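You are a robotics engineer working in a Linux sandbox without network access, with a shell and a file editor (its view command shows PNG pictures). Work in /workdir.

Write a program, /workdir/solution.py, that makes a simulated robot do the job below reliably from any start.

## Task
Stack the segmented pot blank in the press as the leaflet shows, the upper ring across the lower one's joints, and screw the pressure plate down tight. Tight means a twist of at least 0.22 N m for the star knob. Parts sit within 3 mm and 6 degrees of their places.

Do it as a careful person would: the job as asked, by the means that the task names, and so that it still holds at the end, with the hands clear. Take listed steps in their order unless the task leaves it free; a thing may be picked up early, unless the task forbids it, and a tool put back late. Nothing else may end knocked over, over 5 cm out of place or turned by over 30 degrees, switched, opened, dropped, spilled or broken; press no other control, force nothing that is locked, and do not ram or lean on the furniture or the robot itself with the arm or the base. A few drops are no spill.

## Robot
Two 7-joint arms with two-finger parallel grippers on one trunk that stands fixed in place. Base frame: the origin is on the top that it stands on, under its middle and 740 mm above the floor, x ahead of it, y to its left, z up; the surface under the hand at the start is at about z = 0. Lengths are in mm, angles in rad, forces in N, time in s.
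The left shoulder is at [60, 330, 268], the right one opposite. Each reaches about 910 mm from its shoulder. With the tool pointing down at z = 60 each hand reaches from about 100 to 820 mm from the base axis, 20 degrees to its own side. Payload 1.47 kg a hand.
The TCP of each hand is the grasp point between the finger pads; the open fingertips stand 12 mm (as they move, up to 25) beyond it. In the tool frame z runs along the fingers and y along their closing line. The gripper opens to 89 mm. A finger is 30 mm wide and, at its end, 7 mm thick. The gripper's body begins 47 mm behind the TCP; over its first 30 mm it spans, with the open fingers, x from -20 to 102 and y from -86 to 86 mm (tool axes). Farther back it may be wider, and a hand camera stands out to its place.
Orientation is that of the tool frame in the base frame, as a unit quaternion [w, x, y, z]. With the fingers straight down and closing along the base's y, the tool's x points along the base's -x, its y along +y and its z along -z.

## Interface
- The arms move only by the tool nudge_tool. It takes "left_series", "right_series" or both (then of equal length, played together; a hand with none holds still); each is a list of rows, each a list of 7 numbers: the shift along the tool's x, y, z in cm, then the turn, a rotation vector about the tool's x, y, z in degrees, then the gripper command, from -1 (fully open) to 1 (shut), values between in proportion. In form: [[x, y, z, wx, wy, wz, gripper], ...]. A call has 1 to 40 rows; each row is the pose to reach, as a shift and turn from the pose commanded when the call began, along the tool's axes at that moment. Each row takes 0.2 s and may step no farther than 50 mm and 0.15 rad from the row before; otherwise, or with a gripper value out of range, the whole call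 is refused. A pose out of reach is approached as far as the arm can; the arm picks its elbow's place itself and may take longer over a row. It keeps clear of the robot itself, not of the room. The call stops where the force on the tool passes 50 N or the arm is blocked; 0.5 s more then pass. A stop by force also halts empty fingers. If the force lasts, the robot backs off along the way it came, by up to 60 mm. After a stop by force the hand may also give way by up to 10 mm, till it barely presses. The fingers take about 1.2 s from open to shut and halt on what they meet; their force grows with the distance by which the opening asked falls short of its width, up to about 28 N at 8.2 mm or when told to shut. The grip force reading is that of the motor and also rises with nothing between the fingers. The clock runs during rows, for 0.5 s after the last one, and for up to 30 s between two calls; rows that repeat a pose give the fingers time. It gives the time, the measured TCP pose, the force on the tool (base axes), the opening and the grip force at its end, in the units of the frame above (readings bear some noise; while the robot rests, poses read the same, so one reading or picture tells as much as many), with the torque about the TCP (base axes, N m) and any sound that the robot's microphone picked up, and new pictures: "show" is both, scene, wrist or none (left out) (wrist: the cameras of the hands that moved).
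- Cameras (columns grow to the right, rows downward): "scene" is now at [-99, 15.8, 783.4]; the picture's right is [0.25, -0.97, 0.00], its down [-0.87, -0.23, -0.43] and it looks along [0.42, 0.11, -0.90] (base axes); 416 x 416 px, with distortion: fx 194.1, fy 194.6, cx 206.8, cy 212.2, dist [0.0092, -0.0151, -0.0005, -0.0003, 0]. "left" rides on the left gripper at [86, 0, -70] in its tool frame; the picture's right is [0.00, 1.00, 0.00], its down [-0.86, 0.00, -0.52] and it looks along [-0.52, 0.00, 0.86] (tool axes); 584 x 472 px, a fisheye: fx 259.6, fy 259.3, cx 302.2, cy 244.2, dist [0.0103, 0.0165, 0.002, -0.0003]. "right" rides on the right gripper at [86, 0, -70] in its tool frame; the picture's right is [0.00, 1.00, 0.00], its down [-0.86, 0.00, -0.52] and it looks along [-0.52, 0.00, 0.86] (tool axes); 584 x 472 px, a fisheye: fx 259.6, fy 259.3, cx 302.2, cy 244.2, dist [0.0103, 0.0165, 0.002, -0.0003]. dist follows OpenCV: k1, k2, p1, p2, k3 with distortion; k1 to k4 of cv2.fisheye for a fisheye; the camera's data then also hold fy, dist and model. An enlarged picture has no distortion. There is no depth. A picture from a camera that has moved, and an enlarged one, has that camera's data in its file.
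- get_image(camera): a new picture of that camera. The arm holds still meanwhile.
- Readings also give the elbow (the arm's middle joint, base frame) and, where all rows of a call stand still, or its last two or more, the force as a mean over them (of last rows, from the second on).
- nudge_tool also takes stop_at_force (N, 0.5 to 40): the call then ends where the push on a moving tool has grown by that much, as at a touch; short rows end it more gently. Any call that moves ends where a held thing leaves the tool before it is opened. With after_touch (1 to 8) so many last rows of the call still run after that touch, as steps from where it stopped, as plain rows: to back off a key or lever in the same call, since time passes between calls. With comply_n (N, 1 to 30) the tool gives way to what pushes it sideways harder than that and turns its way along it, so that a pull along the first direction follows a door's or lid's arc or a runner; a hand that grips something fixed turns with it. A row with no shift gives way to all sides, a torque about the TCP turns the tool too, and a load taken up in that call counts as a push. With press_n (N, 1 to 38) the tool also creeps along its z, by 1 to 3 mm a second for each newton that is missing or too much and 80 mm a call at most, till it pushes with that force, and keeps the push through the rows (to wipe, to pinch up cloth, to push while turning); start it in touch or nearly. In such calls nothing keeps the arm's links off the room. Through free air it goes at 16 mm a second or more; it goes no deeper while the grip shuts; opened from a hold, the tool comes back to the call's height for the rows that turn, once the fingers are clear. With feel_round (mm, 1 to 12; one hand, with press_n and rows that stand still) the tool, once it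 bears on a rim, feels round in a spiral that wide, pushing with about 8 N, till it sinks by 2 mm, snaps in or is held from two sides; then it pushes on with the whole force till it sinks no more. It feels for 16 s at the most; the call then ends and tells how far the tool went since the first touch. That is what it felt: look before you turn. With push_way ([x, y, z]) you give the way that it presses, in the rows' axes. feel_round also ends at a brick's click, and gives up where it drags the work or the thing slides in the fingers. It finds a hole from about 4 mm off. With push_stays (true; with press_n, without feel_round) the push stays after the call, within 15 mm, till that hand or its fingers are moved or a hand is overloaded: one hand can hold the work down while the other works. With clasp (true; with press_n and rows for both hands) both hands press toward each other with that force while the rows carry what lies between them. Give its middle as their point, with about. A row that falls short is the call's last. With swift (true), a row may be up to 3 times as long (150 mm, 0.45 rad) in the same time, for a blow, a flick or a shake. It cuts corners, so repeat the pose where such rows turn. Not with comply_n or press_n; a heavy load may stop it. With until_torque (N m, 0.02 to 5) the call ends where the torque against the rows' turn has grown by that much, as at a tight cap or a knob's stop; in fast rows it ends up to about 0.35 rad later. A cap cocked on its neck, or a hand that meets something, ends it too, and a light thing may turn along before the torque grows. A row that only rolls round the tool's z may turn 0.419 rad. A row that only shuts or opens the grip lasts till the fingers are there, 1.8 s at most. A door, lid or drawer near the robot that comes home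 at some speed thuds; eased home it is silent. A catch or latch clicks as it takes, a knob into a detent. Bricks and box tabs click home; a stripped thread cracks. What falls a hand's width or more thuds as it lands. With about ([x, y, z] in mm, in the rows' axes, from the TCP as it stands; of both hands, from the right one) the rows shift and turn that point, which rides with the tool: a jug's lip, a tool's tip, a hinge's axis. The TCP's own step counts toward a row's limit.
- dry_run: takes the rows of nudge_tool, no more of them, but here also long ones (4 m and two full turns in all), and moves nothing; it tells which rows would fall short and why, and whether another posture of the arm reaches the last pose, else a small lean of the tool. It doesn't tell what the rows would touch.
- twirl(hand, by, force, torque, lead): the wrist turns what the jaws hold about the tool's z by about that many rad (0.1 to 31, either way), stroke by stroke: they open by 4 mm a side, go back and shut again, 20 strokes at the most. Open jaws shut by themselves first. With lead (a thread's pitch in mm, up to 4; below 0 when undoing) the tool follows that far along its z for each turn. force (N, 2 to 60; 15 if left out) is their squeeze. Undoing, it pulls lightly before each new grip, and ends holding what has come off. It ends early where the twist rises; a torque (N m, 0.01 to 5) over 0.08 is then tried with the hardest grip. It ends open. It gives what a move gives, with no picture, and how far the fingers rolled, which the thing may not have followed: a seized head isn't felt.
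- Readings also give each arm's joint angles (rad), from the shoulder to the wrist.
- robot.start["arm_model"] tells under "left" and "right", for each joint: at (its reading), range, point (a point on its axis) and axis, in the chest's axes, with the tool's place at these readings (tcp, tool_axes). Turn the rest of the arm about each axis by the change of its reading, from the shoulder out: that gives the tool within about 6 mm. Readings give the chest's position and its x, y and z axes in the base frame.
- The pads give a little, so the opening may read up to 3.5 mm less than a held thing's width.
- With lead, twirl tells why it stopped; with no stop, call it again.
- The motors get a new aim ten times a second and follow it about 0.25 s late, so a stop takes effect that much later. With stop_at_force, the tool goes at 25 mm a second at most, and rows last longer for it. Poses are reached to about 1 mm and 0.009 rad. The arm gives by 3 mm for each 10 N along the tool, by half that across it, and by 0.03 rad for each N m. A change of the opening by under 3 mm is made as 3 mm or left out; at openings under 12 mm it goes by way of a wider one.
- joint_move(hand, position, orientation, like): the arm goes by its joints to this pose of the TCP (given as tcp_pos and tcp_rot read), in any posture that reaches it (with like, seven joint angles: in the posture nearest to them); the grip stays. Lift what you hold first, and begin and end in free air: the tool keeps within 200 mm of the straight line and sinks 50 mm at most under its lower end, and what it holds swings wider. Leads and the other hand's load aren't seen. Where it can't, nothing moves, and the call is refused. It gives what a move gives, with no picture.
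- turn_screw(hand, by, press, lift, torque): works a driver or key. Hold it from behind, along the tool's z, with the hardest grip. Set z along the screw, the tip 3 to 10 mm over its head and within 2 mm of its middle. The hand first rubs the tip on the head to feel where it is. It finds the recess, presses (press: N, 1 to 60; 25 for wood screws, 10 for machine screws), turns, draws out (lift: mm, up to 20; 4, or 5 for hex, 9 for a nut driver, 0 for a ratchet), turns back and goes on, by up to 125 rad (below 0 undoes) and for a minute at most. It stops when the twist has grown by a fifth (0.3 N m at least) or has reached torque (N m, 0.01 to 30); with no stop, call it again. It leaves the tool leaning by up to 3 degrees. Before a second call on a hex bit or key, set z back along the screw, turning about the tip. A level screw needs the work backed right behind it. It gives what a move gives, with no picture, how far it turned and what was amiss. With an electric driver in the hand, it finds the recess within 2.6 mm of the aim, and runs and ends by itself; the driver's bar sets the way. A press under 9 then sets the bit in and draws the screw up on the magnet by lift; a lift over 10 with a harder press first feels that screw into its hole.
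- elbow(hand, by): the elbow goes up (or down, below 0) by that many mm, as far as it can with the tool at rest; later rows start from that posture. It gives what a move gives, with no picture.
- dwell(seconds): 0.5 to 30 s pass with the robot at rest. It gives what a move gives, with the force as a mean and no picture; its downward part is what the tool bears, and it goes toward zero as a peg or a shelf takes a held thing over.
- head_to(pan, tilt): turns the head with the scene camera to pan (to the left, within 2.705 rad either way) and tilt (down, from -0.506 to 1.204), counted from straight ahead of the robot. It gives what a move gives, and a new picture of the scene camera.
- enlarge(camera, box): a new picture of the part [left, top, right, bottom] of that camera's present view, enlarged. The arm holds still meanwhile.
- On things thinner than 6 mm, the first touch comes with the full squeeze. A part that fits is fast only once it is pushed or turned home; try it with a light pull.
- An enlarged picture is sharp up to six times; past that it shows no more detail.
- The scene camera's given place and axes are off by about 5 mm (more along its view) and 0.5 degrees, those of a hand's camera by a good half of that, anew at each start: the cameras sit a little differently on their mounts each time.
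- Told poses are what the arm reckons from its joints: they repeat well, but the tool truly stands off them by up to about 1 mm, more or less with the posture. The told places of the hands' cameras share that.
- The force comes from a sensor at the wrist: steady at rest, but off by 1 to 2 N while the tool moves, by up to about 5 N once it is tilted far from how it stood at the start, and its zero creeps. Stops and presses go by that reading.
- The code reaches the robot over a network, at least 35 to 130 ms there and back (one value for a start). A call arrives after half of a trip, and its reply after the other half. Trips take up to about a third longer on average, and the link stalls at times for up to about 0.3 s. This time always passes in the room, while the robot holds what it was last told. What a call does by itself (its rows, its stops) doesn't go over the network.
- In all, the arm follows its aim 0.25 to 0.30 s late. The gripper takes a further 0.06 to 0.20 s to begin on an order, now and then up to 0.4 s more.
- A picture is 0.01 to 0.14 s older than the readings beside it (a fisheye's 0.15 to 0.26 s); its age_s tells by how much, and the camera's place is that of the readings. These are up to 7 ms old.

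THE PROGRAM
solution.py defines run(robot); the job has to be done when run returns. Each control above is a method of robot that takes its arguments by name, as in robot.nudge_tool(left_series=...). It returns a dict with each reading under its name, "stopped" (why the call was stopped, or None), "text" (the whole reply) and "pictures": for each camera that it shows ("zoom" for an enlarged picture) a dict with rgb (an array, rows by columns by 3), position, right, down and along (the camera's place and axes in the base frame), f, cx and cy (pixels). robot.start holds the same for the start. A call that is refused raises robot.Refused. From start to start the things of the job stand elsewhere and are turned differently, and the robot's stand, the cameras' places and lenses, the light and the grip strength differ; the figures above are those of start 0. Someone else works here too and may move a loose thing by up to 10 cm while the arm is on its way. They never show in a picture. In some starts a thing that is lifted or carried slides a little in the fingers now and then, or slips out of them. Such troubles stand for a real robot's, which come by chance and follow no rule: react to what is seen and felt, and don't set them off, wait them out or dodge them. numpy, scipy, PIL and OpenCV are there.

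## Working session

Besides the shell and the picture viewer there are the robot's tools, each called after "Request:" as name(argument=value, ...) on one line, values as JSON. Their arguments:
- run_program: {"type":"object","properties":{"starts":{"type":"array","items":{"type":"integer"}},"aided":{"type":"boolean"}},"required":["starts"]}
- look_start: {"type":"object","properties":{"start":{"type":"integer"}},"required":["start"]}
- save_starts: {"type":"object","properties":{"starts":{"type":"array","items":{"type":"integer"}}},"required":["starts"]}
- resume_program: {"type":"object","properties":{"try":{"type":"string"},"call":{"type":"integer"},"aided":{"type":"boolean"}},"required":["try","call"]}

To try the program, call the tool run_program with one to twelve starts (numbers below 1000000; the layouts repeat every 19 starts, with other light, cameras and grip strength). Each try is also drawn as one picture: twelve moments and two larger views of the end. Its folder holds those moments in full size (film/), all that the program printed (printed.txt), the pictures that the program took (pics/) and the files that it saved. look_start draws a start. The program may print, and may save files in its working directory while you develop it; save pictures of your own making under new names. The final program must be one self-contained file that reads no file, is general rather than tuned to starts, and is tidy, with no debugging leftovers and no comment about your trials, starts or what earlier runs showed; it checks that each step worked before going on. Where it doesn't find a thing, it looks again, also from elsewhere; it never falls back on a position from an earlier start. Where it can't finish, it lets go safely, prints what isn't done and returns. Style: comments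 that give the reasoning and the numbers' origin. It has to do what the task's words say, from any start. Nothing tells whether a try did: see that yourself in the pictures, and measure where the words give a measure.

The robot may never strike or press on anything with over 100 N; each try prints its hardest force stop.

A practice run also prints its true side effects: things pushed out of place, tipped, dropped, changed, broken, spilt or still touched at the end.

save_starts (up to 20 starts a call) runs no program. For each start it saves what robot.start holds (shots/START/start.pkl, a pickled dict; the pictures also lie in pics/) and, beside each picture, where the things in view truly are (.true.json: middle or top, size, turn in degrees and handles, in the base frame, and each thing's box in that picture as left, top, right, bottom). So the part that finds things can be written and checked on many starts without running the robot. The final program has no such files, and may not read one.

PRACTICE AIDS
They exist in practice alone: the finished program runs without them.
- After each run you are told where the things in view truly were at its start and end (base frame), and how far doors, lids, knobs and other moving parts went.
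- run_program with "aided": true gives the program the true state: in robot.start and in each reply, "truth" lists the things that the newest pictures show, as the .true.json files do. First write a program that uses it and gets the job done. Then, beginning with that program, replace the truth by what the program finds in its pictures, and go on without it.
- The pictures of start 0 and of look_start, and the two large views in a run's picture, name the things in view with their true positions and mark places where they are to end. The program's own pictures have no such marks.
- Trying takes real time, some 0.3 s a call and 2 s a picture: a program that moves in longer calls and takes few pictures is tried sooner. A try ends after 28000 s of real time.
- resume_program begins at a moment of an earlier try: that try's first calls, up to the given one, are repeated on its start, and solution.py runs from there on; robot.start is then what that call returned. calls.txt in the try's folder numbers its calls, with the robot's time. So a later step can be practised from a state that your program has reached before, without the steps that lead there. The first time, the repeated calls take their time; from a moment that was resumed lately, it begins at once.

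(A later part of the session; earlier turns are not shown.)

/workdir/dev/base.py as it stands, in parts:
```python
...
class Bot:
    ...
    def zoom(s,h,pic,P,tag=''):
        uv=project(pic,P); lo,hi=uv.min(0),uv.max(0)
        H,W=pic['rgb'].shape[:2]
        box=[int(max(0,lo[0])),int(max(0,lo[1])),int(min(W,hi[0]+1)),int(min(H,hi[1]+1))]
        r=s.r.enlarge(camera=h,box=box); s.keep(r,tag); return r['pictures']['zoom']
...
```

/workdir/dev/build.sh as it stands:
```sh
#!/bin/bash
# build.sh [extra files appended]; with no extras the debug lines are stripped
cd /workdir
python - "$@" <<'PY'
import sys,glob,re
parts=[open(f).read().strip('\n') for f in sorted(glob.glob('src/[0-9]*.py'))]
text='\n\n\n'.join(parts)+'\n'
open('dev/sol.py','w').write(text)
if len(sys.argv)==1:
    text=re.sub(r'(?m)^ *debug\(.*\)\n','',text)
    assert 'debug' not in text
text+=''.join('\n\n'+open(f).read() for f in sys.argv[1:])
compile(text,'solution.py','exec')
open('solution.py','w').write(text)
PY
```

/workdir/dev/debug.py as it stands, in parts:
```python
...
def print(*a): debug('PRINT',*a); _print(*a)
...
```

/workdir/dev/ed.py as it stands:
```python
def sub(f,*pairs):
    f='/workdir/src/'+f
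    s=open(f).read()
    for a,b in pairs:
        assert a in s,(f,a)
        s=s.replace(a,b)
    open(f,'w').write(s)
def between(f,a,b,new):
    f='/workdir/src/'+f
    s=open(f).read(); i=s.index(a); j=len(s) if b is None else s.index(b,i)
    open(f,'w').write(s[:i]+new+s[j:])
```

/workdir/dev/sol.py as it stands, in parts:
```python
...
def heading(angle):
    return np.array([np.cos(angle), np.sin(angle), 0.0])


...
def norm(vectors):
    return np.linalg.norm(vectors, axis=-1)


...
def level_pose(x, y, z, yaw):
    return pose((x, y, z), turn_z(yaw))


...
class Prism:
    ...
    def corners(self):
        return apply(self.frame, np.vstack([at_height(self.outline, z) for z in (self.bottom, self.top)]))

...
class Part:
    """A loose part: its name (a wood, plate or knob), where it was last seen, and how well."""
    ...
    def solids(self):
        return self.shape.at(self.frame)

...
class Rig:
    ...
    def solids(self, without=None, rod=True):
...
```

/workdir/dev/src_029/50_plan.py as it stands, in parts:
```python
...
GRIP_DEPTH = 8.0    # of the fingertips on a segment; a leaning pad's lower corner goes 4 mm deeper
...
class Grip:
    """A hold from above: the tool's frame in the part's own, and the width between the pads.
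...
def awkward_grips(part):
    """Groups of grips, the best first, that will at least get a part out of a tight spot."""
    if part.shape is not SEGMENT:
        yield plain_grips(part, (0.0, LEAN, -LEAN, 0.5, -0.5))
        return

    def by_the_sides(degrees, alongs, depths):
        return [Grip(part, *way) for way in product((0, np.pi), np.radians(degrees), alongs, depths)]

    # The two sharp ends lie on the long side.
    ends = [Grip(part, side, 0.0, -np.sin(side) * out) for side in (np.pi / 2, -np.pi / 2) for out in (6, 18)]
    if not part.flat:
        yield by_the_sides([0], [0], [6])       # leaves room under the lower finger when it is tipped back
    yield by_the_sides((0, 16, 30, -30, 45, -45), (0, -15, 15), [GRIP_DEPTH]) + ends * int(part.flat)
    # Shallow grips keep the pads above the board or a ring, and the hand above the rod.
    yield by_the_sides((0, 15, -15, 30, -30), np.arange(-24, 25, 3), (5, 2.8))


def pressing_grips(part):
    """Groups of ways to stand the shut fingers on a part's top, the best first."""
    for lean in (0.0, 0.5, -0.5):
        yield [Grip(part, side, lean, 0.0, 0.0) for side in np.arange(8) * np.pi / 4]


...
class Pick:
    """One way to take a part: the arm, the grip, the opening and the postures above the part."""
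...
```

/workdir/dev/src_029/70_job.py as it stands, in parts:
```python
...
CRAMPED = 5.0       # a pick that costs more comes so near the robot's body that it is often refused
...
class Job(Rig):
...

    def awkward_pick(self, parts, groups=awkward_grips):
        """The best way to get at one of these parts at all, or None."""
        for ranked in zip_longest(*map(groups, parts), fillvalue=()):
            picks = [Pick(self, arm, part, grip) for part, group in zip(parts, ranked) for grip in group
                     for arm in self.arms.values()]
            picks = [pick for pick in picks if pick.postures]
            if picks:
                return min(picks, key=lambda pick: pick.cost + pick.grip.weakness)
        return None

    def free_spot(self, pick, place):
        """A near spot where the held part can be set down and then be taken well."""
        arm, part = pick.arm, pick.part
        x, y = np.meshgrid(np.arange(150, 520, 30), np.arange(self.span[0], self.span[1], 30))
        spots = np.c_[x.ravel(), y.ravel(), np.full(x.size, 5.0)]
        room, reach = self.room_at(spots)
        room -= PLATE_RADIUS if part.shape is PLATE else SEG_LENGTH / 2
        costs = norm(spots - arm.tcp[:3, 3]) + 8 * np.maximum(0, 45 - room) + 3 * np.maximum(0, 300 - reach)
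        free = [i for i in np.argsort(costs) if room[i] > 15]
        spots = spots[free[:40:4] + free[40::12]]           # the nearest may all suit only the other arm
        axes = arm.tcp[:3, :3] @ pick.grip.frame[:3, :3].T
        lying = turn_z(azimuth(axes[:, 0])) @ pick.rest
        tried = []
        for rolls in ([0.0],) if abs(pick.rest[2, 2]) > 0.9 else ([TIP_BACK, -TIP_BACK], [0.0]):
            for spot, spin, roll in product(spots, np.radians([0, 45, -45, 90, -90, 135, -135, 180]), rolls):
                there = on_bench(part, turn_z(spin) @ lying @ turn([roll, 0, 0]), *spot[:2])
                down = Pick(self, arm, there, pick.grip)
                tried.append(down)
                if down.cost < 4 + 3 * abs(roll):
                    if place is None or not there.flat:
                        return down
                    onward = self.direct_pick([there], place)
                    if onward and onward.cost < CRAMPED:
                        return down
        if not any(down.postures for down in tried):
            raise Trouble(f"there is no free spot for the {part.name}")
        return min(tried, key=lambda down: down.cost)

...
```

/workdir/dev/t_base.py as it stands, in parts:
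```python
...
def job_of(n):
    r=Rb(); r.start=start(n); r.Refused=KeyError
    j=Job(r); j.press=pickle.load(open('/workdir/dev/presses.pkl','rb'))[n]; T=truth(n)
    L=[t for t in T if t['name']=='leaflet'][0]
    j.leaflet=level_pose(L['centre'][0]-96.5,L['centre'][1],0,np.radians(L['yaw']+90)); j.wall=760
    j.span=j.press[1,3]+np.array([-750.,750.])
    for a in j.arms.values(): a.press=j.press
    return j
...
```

```bash
cd /workdir && ls runs/029_start40/pics | grep 'zoom.png' | tail -12; python - <<'E'
import cv2,glob,numpy as np
F=sorted(glob.glob('/workdir/runs/029_start40/pics/*zoom.png'))
ims=[cv2.imread(f) for f in F[-3:]]
print([i.shape for i in ims])
out=[]
for i in ims:
    h,w=i.shape[:2]; c=i[h//2-int(h*.33):h//2+int(h*.33), w//2-int(w*.33):w//2+int(w*.33)]
    out.append(cv2.resize(np.clip(c*1.3,0,255).astype(np.uint8),(600,600),interpolation=cv2.INTER_CUBIC))
cv2.imwrite('/tmp/m.png',np.hstack(out))
E
```

```text
261_zoom.png
264_zoom.png
267_zoom.png
416_zoom.png
419_zoom.png
422_zoom.png
445_zoom.png
449_zoom.png
452_zoom.png
562_zoom.png
565_zoom.png
568_zoom.png
[(584, 584, 3), (584, 584, 3), (584, 584, 3)]
```

View /tmp/m.png

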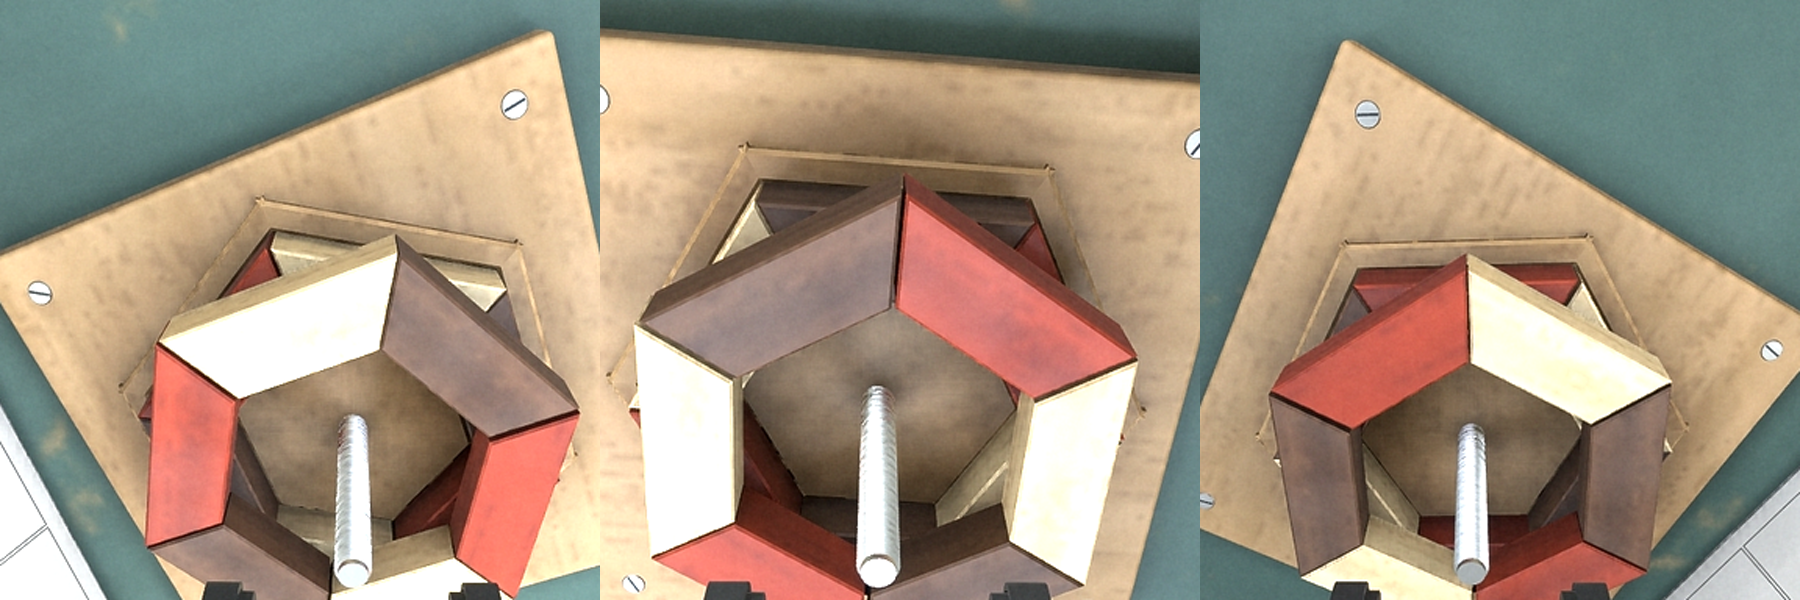

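```bash
cd /workdir && for f in runs/01[4-9]*/debug.txt runs/027*/debug.txt runs/028*/debug.txt; do awk -v f=$f '/ pick /{last=$0; if(want){print "    -> " $0; want=0}} /STOP .*left the tool/{stop=$0} /(walnut|maple|padauk) slipped/{print f; print "    " last; print "    " stop; want=1}' $f; done | cut -c1-165 | head -150
```

```text
runs/018_start1/debug.txt
    263 pick padauk left <0.00 0.28 0.00 None> 41.00 0.15 (348.1 382.0 0.0 | -0.0 0.0 54.7) 2.85
    273 STOP nudge_tool stopped in row 2 (left hand): the held thing left the tool 2 <[350.4 386.6 97.6] [-0.4 -0.2 0.4]>
    -> 282 pick padauk left <0.00 0.28 0.00 None> 41.00 0.16 (348.6 382.4 0.0 | -0.0 0.0 57.0) 2.91
runs/018_start2/debug.txt
    502 pick padauk right <3.14 0.00 0.00 None> 41.00 0.50 (205.5 -731.5 -0.0 | 0.0 -0.0 94.9) 2.72
    513 STOP joint_move stopped (right hand): the held thing left the tool 0 <[376.7 -578.3 117.1] [3.7 4.4 0.7]>
    -> 522 pick padauk right <3.14 0.00 0.00 6.00> 39.00 0.00 (342.4 -609.5 12.0 | -18.2 117.8 -117.8) 3.32
runs/018_start5/debug.txt
    447 pick maple left <3.14 0.00 0.00 None> 41.00 0.00 (437.8 629.9 0.0 | 0.0 -0.0 92.7) 3.52
    461 STOP joint_move stopped (left hand): the held thing left the tool 0 <[493.5 479.1 111.5] [1.8 -5.8 -0.2]>
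    -> 472 pick maple left <0.00 0.00 0.00 None> 41.00 0.00 (471.1 560.1 0.0 | 0.0 0.0 81.3) 3.46
runs/018_start6/debug.txt
    610 pick padauk left <0 0.52 15 None> 41.00 0.05 (367.1 -129.7 0.0 | 0.0 -0.0 -45.7) 2.77
    617 STOP nudge_tool stopped in row 2 (left hand): the held thing left the tool 2 <[385.5 -149.1 95.1] [0.1 0.3 -0.3]>
    -> 632 pick padauk left <3.14 0.00 0.00 None> 30.00 2.97 (369.1 -131.8 0.0 | -0.0 -0.0 -34.4) 2.51
runs/019_start20/debug.txt
    328 pick walnut left <0.00 0.00 0.00 None> 41.00 0.00 (207.6 -88.8 -0.0 | -0.0 -0.0 36.6) 2.22
    342 STOP joint_move stopped (left hand): the held thing left the tool 0 <[256.1 -28.4 126.7] [1.2 0.7 0.2]>
    -> 366 pick walnut left <0 0.00 -15 None> 33.00 1.12 (234.5 59.9 12.0 | 74.7 -60.0 -60.0) 2.18
runs/027_start10/debug.txt
    73 pick walnut left <3.14 0.28 0.00 8.00> 41.00 0.13 (460.9 -169.1 -0.0 | -0.0 0.0 71.5) 2.22
    84 STOP joint_move stopped (left hand): the held thing left the tool 0 <[332.0 -124.3 131.4] [0.3 -0.6 0.7]>
    -> 106 pick walnut left <0 0.28 0.00 8.00> 41.00 0.30 (158.2 -110.1 -0.0 | -0.0 -0.0 48.5) 2.17
runs/027_start10/debug.txt
    275 pick padauk left <3.14 0.28 0.00 8.00> 41.00 0.24 (245.5 -186.5 0.0 | -0.0 -0.0 -143.7) 2.59
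    283 STOP nudge_tool stopped in row 2 (left hand): the held thing left the tool 2 <[250.0 -183.6 98.1] [-0.2 -0.5 0.2]>
    -> 292 pick padauk left <3.14 0.28 0.00 8.00> 41.00 0.24 (244.9 -188.4 0.0 | -0.0 -0.0 -143.1) 2.52
runs/027_start10/debug.txt
    410 pick walnut left <3.14 0.00 0.00 8.00> 41.00 0.00 (360.0 -185.8 -0.0 | 0.0 -0.0 -145.8) 2.03
    418 STOP joint_move stopped (left hand): the held thing left the tool 0 <[360.3 -185.8 98.6] [0.0 -0.5 0.2]>
    -> 426 pick walnut left <3.14 0.00 0.00 8.00> 41.00 0.00 (360.0 -185.3 -0.0 | 0.0 -0.0 -145.7) 2.00
runs/027_start10/debug.txt
    497 pick maple left <0 0.00 0.00 8.00> 41.00 0.32 (126.4 17.3 0.0 | 0.0 0.0 61.8) 3.34
    507 STOP joint_move stopped (left hand): the held thing left the tool 0 <[220.0 24.3 154.0] [-0.2 -0.2 0.0]>
    -> 518 pick maple left <3.14 0.00 0.00 8.00> 41.00 0.00 (212.0 25.1 0.0 | -0.0 -0.0 -32.1) 3.20
runs/027_start16/debug.txt
    215 pick padauk left <3.14 0.28 0.00 8.00> 41.00 0.04 (163.3 75.5 -0.0 | -0.0 0.0 100.1) 2.74
    227 STOP nudge_tool stopped in row 2 (left hand): the held thing left the tool 2 <[164.0 70.8 98.0] [-0.1 0.1 -0.4]>
    -> 236 pick padauk left <3.14 0.28 0.00 8.00> 41.00 0.14 (291.9 360.7 0.0 | -0.0 -0.0 -125.8) 2.74
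runs/027_start6/debug.txt
    776 pick padauk right <3.14 0.00 0.00 8.00> 41.00 0.00 (389.4 -316.2 -0.0 | -0.0 0.0 54.0) 2.74
    786 STOP nudge_tool stopped in row 2 (right hand): the held thing left the tool 2 <[389.5 -315.3 98.3] [0.0 -0.7 0.2]>
    -> 797 pick padauk right <3.14 0.00 0.00 8.00> 41.00 0.00 (419.9 194.4 -0.0 | 0.0 0.0 -120.4) 2.61
runs/028_start2/debug.txt
    183 pick maple right <0 0.28 0.00 8.00> 41.00 0.64 (114.3 -567.9 0.0 | 0.0 -0.0 -121.4) 3.56
    192 STOP joint_move stopped (right hand): the held thing left the tool 0 <[152.1 -560.7 100.2] [-1.6 -0.5 -0.3]>
    -> 200 pick maple right <0 0.28 0.00 8.00> 41.00 0.15 (128.0 -566.2 0.0 | 0.0 0.0 -119.6) 3.49
runs/028_start2/debug.txt
    312 pick walnut right <0 0.00 0.00 8.00> 41.00 0.00 (359.8 -604.1 0.0 | 0.0 -0.0 -68.6) 2.34
    323 STOP joint_move stopped (right hand): the held thing left the tool 0 <[428.3 -477.2 112.5] [1.5 3.5 0.5]>
    -> 332 pick walnut right <0 0.00 0.00 8.00> 41.00 0.00 (418.7 -506.7 0.0 | 0.0 -0.0 -16.7) 2.22
```

```bash
cd /workdir && python - <<'E'
import sys; sys.path.insert(0,'dev')
from ed import *
sub('50_plan.py',
("""    # The two sharp ends lie on the long side.
    ends = [Grip(part, side, 0.0, -np.sin(side) * out) for side in (np.pi / 2, -np.pi / 2) for out in (6, 18)]
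    if not part.flat:
        yield by_the_sides([0], [0], [6])       # leaves room under the lower finger when it is tipped back
    yield by_the_sides((0, 16, 30, -30, 45, -45), (0, -15, 15), [GRIP_DEPTH]) + ends * int(part.flat)
""","""    def by_the_ends(degrees, outs):
        return [Grip(part, side, lean, -np.sin(side) * out)         # the two sharp ends lie on the long side
                for side, lean, out in product((np.pi / 2, -np.pi / 2), np.radians(degrees), outs) if part.flat]

    if not part.flat:
        yield by_the_sides([0], [0], [6])       # leaves room under the lower finger when it is tipped back
    # Beside an arm's foot the hand has to lean away from it, along the segment or across it.
    yield by_the_sides((0, 16, 30, -30, 45, -45), (0, -15, 15), [GRIP_DEPTH]) + by_the_ends([0], (6, 18))
    yield by_the_ends((16, 30, -30, -45), (6, 12))
"""),
("""    for lean in (0.0, 0.5, -0.5):
        yield [Grip(part, side, lean, 0.0, 0.0) for side in np.arange(8) * np.pi / 4]
""","""    for lean in np.radians((0, 30, -30, 45, -45)):
        yield [Grip(part, side, lean, 0.0, 0.0) for side in np.arange(8) * np.pi / 4]
"""))
between('70_job.py','    def awkward_pick(','    def free_spot(','''    def awkward_pick(self, parts, groups=awkward_grips):
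        """The best way to get at one of these parts at all, or None; a group that is all cramped will not do."""
        picks = []
        for ranked in zip_longest(*map(groups, parts), fillvalue=()):
            picks += [Pick(self, arm, part, grip) for part, group in zip(parts, ranked) for grip in group
                      for arm in self.arms.values()]
            picks = [pick for pick in picks if pick.postures]
            if any(pick.cost < CRAMPED for pick in picks):
                break
        return min(picks, key=lambda pick: pick.cost + pick.grip.weakness, default=None)

''')
E
dev/build.sh dev/debug.py; cat > dev/t_base2.py <<'E'
from t_base import *
j=job_of(4); part_i=int(sys.argv[1])
def tag(p): return '%s%4.1f(%4d,%3d,%3d,%d)'%(p.arm.hand[0],p.cost,np.degrees(p.tag[1]),np.degrees(p.tag[2]),p.tag[3],p.tag[4]) if p else '-'
side=(1,-1)[part_i]
for r in (88,105):
  for az in (-110,-60,0,50,100):
    c=np.array([60,330*side,0])+r*heading(np.radians(az*side)); row=[]
    for rel in (90,-90,45,-45,135,0):
        part=Part('maple',level_pose(*c[:2],0,np.radians(az*side+rel)))
        if norm(part.solids()[0].corners()[:,:2]-[60,330*side]).min()<66: continue
        j.loose=[part]; row.append('%4d:'%rel+tag(j.awkward_pick([part])))
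    print(r,az,c[:2].round(),' '.join(row),flush=True)
E
cd dev; (timeout 560 python t_base2.py 0 > /tmp/b0.txt 2>&1 &) ; timeout 560 python t_base2.py 1 > /tmp/b1.txt 2>&1; sleep 5; cat /tmp/b0.txt /tmp/b1.txt
```

```text
88 -110 [ 30. 247.]   90:r 4.0( -90, 16, 12,8)  -90:r 7.6(  90, 29, -6,8)
88 -60 [104. 254.]   90:r 1.2( -90, 29, 12,8)  -90:r 5.1(  90, 29, -6,8)
88 0 [148. 330.]   90:r 1.0( -90, 29, 12,8)  -90:r 4.8(  90, 29, -6,8)
88 50 [117. 397.]   90:l 2.7( -90, 29, 12,8)  -90:l 7.3(  90, 29, -6,8)
88 100 [ 45. 417.]   90:l 3.5( -90, 29, 12,8)  -90:l 7.3(  90, 29, -6,8)
105 -110 [ 24. 231.]   90:r 4.0( -90,  0, 18,8)  -90:r 4.3(  90, 16, -6,8)   45:r 4.5(   0, 16, 15,8)  -45:r 4.9(   0, 16, 15,8)  135:r 4.9( 180, 16, 15,8)    0:r 1.5(   0, 16, 15,8)
105 -60 [113. 239.]   90:r 4.0( -90,  0, 18,8)  -90:r 1.5(  90, 29, -6,8)   45:r 4.0( 180,-29,-15,8)  -45:r 3.8(   0, 29, 15,8)  135:r 3.8( 180, 29, 15,8)    0:r 0.2(   0, 16, 15,8)
105 0 [165. 330.]   90:r 0.2( -90, 16, 12,8)  -90:r 1.2(  90, 29, -6,8)   45:l 4.6( 180,-45,-15,8)  -45:r 4.0(   0, 29, 15,8)  135:r 4.0( 180, 29, 15,8)    0:r 0.2(   0, 16, 15,8)
105 50 [127. 410.]   90:l 1.5( -90, 29,  6,8)  -90:l 3.0(  90, 29, -6,8)   45:l 4.6( 180,-45,-15,8)  -45:l 5.0(   0, 29, 15,8)  135:l 5.0( 180, 29, 15,8)    0:l 1.2(   0, 29, 15,8)
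105 100 [ 42. 433.]   90:l 1.6( -90, 29, 12,8)  -90:l 3.7(  90, 29, -6,8)   45:l 4.2( 180,-45,-15,8)  -45:l 5.0( 180,-45,-15,8)  135:l 5.0(   0,-45,-15,8)    0:l 1.2(   0, 29, 15,8)
88 -110 [  30. -247.]   90:l 4.1( -90, 16, 12,8)  -90:l 7.7(  90, 29, -6,8)
88 -60 [ 104. -254.]   90:l 1.3( -90, 29, 12,8)  -90:l 5.1(  90, 29, -6,8)
88 0 [ 148. -330.]   90:l 1.1( -90, 29, 12,8)  -90:l 4.9(  90, 29, -6,8)
88 50 [ 117. -397.]   90:r 3.5( -90, 29, 12,8)  -90:r 7.3(  90, 29, -6,8)
88 100 [  45. -417.]   90:r 3.4( -90, 29, 12,8)  -90:r 7.3(  90, 29, -6,8)
105 -110 [  24. -231.]   90:l 3.9( -90,  0, 18,8)  -90:l 4.3(  90, 16, -6,8)   45:l 4.9(   0, 16, 15,8)  -45:l 4.5(   0, 16, 15,8)  135:l 4.5( 180, 16, 15,8)    0:l 1.5(   0, 16, 15,8)
105 -60 [ 113. -239.]   90:l 4.0( -90,  0, 18,8)  -90:l 1.5(  90, 29, -6,8)   45:l 3.9(   0, 29, 15,8)  -45:l 3.8(   0, 29, 15,8)  135:l 3.8( 180, 29, 15,8)    0:l 0.2(   0, 16, 15,8)
105 0 [ 165. -330.]   90:l 0.2( -90, 16, 12,8)  -90:l 1.3(  90, 29, -6,8)   45:l 3.8(   0, 29, 15,8)  -45:r 4.4( 180,-45,-15,8)  135:r 4.4(   0,-45,-15,8)    0:l 0.2(   0, 16, 15,8)
105 50 [ 127. -410.]   90:r 1.6( -90, 29, 12,8)  -90:r 3.7(  90, 29, -6,8)   45:r 4.8( 180,-45,-15,8)  -45:r 4.6( 180,-45,-15,8)  135:r 4.6(   0,-45,-15,8)    0:r 1.2(   0, 29, 15,8)
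105 100 [  42. -433.]   90:r 1.6( -90, 29, 12,8)  -90:r 3.6(  90, 29, -6,8)   45:r 5.1( 180,-29,-15,8)  -45:r 4.6( 180,-45,-15,8)  135:r 4.6(   0,-45,-15,8)    0:r 1.1(   0, 29, 15,8)
```

```bash
cd /workdir; ls; ls dev src; wc -l src/*; cat src/50_plan.py
```

```text
dev
pics
runs
shots
solution.py
src
start0
dev:
base.py
build.sh
data.py
debug.py
drops.py
drops2.py
drops3.py
drops4.py
drops5.py
drops6.py
ed.py
final_029.py
fitlib.py
lay.py
m.png
meas1.py
meas2.py
mkresume.py
mont.py
presses.pkl
replay.py
resume.py
show.sh
sol.py
src_019
src_022
src_024
src_027
src_029
stats.py
t_balls.py
t_base.py
t_base2.py
t_calib.py
t_calib2.py
t_detect.py
t_drop.py
t_dry.py
t_dry2.py
t_h1.py
t_hold.py
t_hold2.py
t_k1.py
t_k2.py
t_k3.py
t_k4.py
t_k5.py
t_knob.py
t_locate.py
t_plan.py
t_plan2.py
t_ref.py
t_ref2.py
t_rod.py
t_s5.py
t_s6.py
t_s7.py
t_stray.py
t_stray2.py
t_stray3.py
t_stray4.py
t_survey.py
t_true18.py
t_wall.py
t_wall2.py
x0.pkl

src:
10_geometry.py
15_shapes.py
20_vision.py
30_arm.py
40_motion.py
50_plan.py
60_bench.py
70_job.py
   172 src/10_geometry.py
   123 src/15_shapes.py
   430 src/20_vision.py
   134 src/30_arm.py
   252 src/40_motion.py
   187 src/50_plan.py
   204 src/60_bench.py
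   487 src/70_job.py
  1989 total
# ------------------------------------------------------------------------------------------------
# Places and grips
# ------------------------------------------------------------------------------------------------
HOVER = 60.0        # the hand looks at a part from this far above its grip, and carries it as high
CLEAR = 20.0        # this far above the grip, the fingertips are clear of the part

# Over the lower ring the hand's knuckle and body would meet the rod, so the hand leans along the
# segment, towards the camera: the body is thin on the other side. 16 degrees leave some 5 mm.
LEAN = np.radians(16)
# A segment on its side tips back from 45 degrees on; at 57 the hand's knuckle would touch the bench.
TIP_BACK = np.radians(53)
# The ring's joints are half a millimetre wide, but a segment is a wedge: this much farther out it has
# 3 mm on either side. So it goes down out there, to just above what bears it, and then moves in.
STAND_OFF = 5.0
GRIP_DEPTH = 8.0    # of the fingertips on a segment; a leaning pad's lower corner goes 4 mm deeper


class Place:
    """Where a part belongs, in the press's frame, and the leans that the hand may have there."""

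    def __init__(self, name, title, frame, leans):
        self.name, self.title, self.frame, self.leans = name, title, frame, leans
        self.outward = unit(frame[:3, 3] * [1, 1, 0])

    @property
    def ring(self):
        return LOWER_RING if self in LOWER_RING else UPPER_RING

    def miss(self, press, frame):
        """How far a segment at this frame is off, as a share of the 3 mm and 6 degrees allowed."""
        off = inverse(press @ self.frame) @ frame
        return max(norm(off[:2, 3] - [0, norm(self.frame[:2, 3]) - RING_RADIUS]) / 3,
                   abs(azimuth(off[:3, 0])) / np.radians(6))


def ring_places(upper):
    # The lower ring's channel sets its radius. The upper ring lies free, so it gets 0.5 mm more,
    # which opens each joint by as much and keeps a segment from nudging its neighbours.
    radius, leans = (RING_RADIUS + 0.5, (0.0, LEAN, -LEAN)) if upper else (RING_RADIUS, (LEAN,))
    return [Place(wood, f"{('first', 'second')[half]} {wood} segment of the {'upper' if upper else 'lower'} ring",
                  level_pose(0, 0, 0, number * np.pi / 3 + half * np.pi + upper * UPPER_TURN)
                  @ level_pose(radius, 0, BOARD_TOP + upper * SEG_HEIGHT, np.pi / 2), leans)
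            for number, wood in enumerate(WOODS) for half in (0, 1)]


LOWER_RING, UPPER_RING = ring_places(False), ring_places(True)
PLATE_PLACE = Place("plate", "pressure plate", pose(UP * (BOARD_TOP + 2 * SEG_HEIGHT)), (0.0, LEAN, -LEAN))
KNOB_PLACE = Place("knob", "star knob", shifted(PLATE_PLACE.frame, UP * HUB_TOP), (0.0,))
PLACES = [*LOWER_RING, *UPPER_RING, PLATE_PLACE, KNOB_PLACE]


class Grip:
    """A hold from above: the tool's frame in the part's own, and the width between the pads.

    The side where the camera stands counts from the part's x; along shifts the pads that way. At
    a depth of 0 the shut fingers only stand on the part.
    """

    def __init__(self, part, side, lean, along=0.0, depth=GRIP_DEPTH):
        self.tag, self.lean, part = (side, lean, along, depth), lean, part.levelled()
        self.weakness = abs(lean) + 0.03 * abs(along) + 0.4 * (GRIP_DEPTH - depth)
        if depth == 0:
            self.width, depth = 0.0, -15 * np.sin(abs(lean))        # on the lower corners of the 30 mm wide pads
        elif part.shape is not SEGMENT:
            # The pads have to reach past an overturned knob's boss, yet keep their corners off the bench.
            self.width = 2 * HUB_RADIUS if part.shape is PLATE else KNOB_WIDTH
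            depth = 18 - 6 * abs(lean) if part.overturned else 13.0
        else:
            self.width = SEG_LENGTH if abs(np.sin(side)) > 0.5 else SEG_WIDTH if part.flat else SEG_HEIGHT
            # A leaning pad overhangs on one side. Set back by half of that, it takes up the least
            # room between the neighbours in the ring.
            along -= (depth + 15 * np.sin(abs(lean))) * np.tan(lean) / 2 if abs(lean) <= LEAN else 0.0
        side += azimuth(part.frame[:3, 0])
        axes = tool_axes(side, lean)
        tip = np.r_[part.middle[:2], part.heights().max() - depth] + along * heading(side)
        self.frame = inverse(part.frame) @ pose(tip - tip_length(self.width) * axes[:, 2], axes)


def plain_grips(part, leans):
    """Grips on the middle of two opposite faces; on a round part that is aslant, the first closes level."""
    sides = (0, np.pi) if part.shape is SEGMENT else part.stray * azimuth(part.frame[2]) + np.arange(6) * np.pi / 3
    return [Grip(part, side, lean) for side in sides for lean in leans]


def awkward_grips(part):
    """Groups of grips, the best first, that will at least get a part out of a tight spot."""
    if part.shape is not SEGMENT:
        yield plain_grips(part, (0.0, LEAN, -LEAN, 0.5, -0.5))
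        return

    def by_the_sides(degrees, alongs, depths):
        return [Grip(part, *way) for way in product((0, np.pi), np.radians(degrees), alongs, depths)]

    def by_the_ends(degrees, outs):
        return [Grip(part, side, lean, -np.sin(side) * out)         # the two sharp ends lie on the long side
                for side, lean, out in product((np.pi / 2, -np.pi / 2), np.radians(degrees), outs) if part.flat]

    if not part.flat:
        yield by_the_sides([0], [0], [6])       # leaves room under the lower finger when it is tipped back
    # Beside an arm's foot the hand has to lean away from it, along the segment or across it.
    yield by_the_sides((0, 16, 30, -30, 45, -45), (0, -15, 15), [GRIP_DEPTH]) + by_the_ends([0], (6, 18))
    yield by_the_ends((16, 30, -30, -45), (6, 12))
    # Shallow grips keep the pads above the board or a ring, and the hand above the rod.
    yield by_the_sides((0, 15, -15, 30, -30), np.arange(-24, 25, 3), (5, 2.8))


def pressing_grips(part):
    """Groups of ways to stand the shut fingers on a part's top, the best first."""
    for lean in np.radians((0, 30, -30, 45, -45)):
        yield [Grip(part, side, lean, 0.0, 0.0) for side in np.arange(8) * np.pi / 4]


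def on_bench(part, axes, x, y):
    """The part with these axes, its middle over that spot and its lowest point on the bench."""
    there = Part(part.name, pose(axes=axes))
    there.frame = pose((x - there.middle[0], y - there.middle[1], -there.heights().min()), axes)
    return there


def pad_gap(tool, opening, solids):
    """The least gap between the two pads, which the balls cover too coarsely, and the solids."""
    heights = np.arange(0, 43, 6)
    points = np.array([(x, side * (opening / 2 + share * thick), tip_length(opening) - height)
                       for height, thick in zip(heights, np.interp(heights, (10, 42), (7, 15)))
                       for x in np.linspace(-15, 15, 7) for side in (-1, 1) for share in (0, 1)])
    points = apply(tool, points)
    return min([points[:, 2].min()] + [solid.distance(points).min() for solid in solids])


def hand_gap(tool, opening, solid):
    balls = hand_balls(opening)
    return (solid.distance(apply(tool, balls[:, :3])) - balls[:, 3]).min()


def widest_opening(width, tools, solids, rod):
    """An opening at which the hand gets round a part by way of these poses and misses all else, or None."""
    for spare, gap in ((17, 4), (11, 2), (6, 1)):
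        # At the knuckles, which pass closest to the rod, the balls stand 5 mm proud of the hand.
        if all(pad_gap(tool, opening, [*solids, rod]) > gap and hand_gap(tool, opening, rod) > -5
               for tool in tools for opening in (width + spare, width)):
            return width + spare
    return None


def way_down(part, grip):
    """The tool's poses on its way to a part: where it looks, with the fingertips just clear, at the grip."""
    tool = part.frame @ grip.frame
    above = shifted(tool, CLEAR * part.up)
    return shifted(above, (HOVER - CLEAR) * UP), above, tool


def load_balls(part, grip):
    """Balls, in the tool frame, that cover a part held by this grip."""
    if part.shape is PLATE:
        balls = np.c_[at_height(circle(50, 12), PLATE_THICK / 2), np.full(12, 19)]
    elif part.shape is KNOB:
        balls = np.array([[0, 0, KNOB_HEIGHT / 2, 24]])
    else:
        balls = np.array([[x, 0, SEG_HEIGHT / 2, 17] for x in (-24, 0, 24)])
    return np.c_[apply(inverse(grip), balls[:, :3]), balls[:, 3]]


def way_in(place, press, spin=0.0):
    """Frames of a part on its way: where the arm's long move ends, close above its place, in it."""
    seat = press @ place.frame @ level_pose(0, 0, 0, spin)
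    outward = press[:3, :3] @ place.outward
    if place.name in WOODS:
        # From outside, as the knuckle can't pass over the rod; then 8 mm above the ring's top.
        return shifted(seat, 45 * outward + 55 * UP), shifted(seat, STAND_OFF * outward + (SEG_HEIGHT + 8) * UP), seat
    above = ROD_TOP - seat[2, 3]
    return shifted(seat, (above + 45) * UP), shifted(seat, (above + 8) * UP), seat


class Pick:
    """One way to take a part: the arm, the grip, the opening and the postures above the part."""

    def __init__(self, rig, arm, part, grip):
        self.arm, self.part, self.grip, self.tag = arm, part, grip, (arm.hand, *grip.tag)
        axes = part.levelled().frame[:3, :3]
        self.rest = turn_z(-azimuth(axes[:, 0])) @ axes         # which way up it lay
        tools, solids, rod = way_down(part, grip), rig.solids(without=part, rod=False), PRESS.at(rig.press)[1]
        self.opening = None if self.tag in part.failed else widest_opening(grip.width, tools[1:], solids, rod)
        self.postures = self.opening and arm.postures_for(tools[::2], self.opening, solids, False)
        self.cost = np.inf
        if self.postures:
            # Room for the pads is worth something, and so is not having to change arms.
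            self.cost = self.postures[0][0] + 0.15 * (17 + grip.width - self.opening) + 0.5 * arm.parked
```

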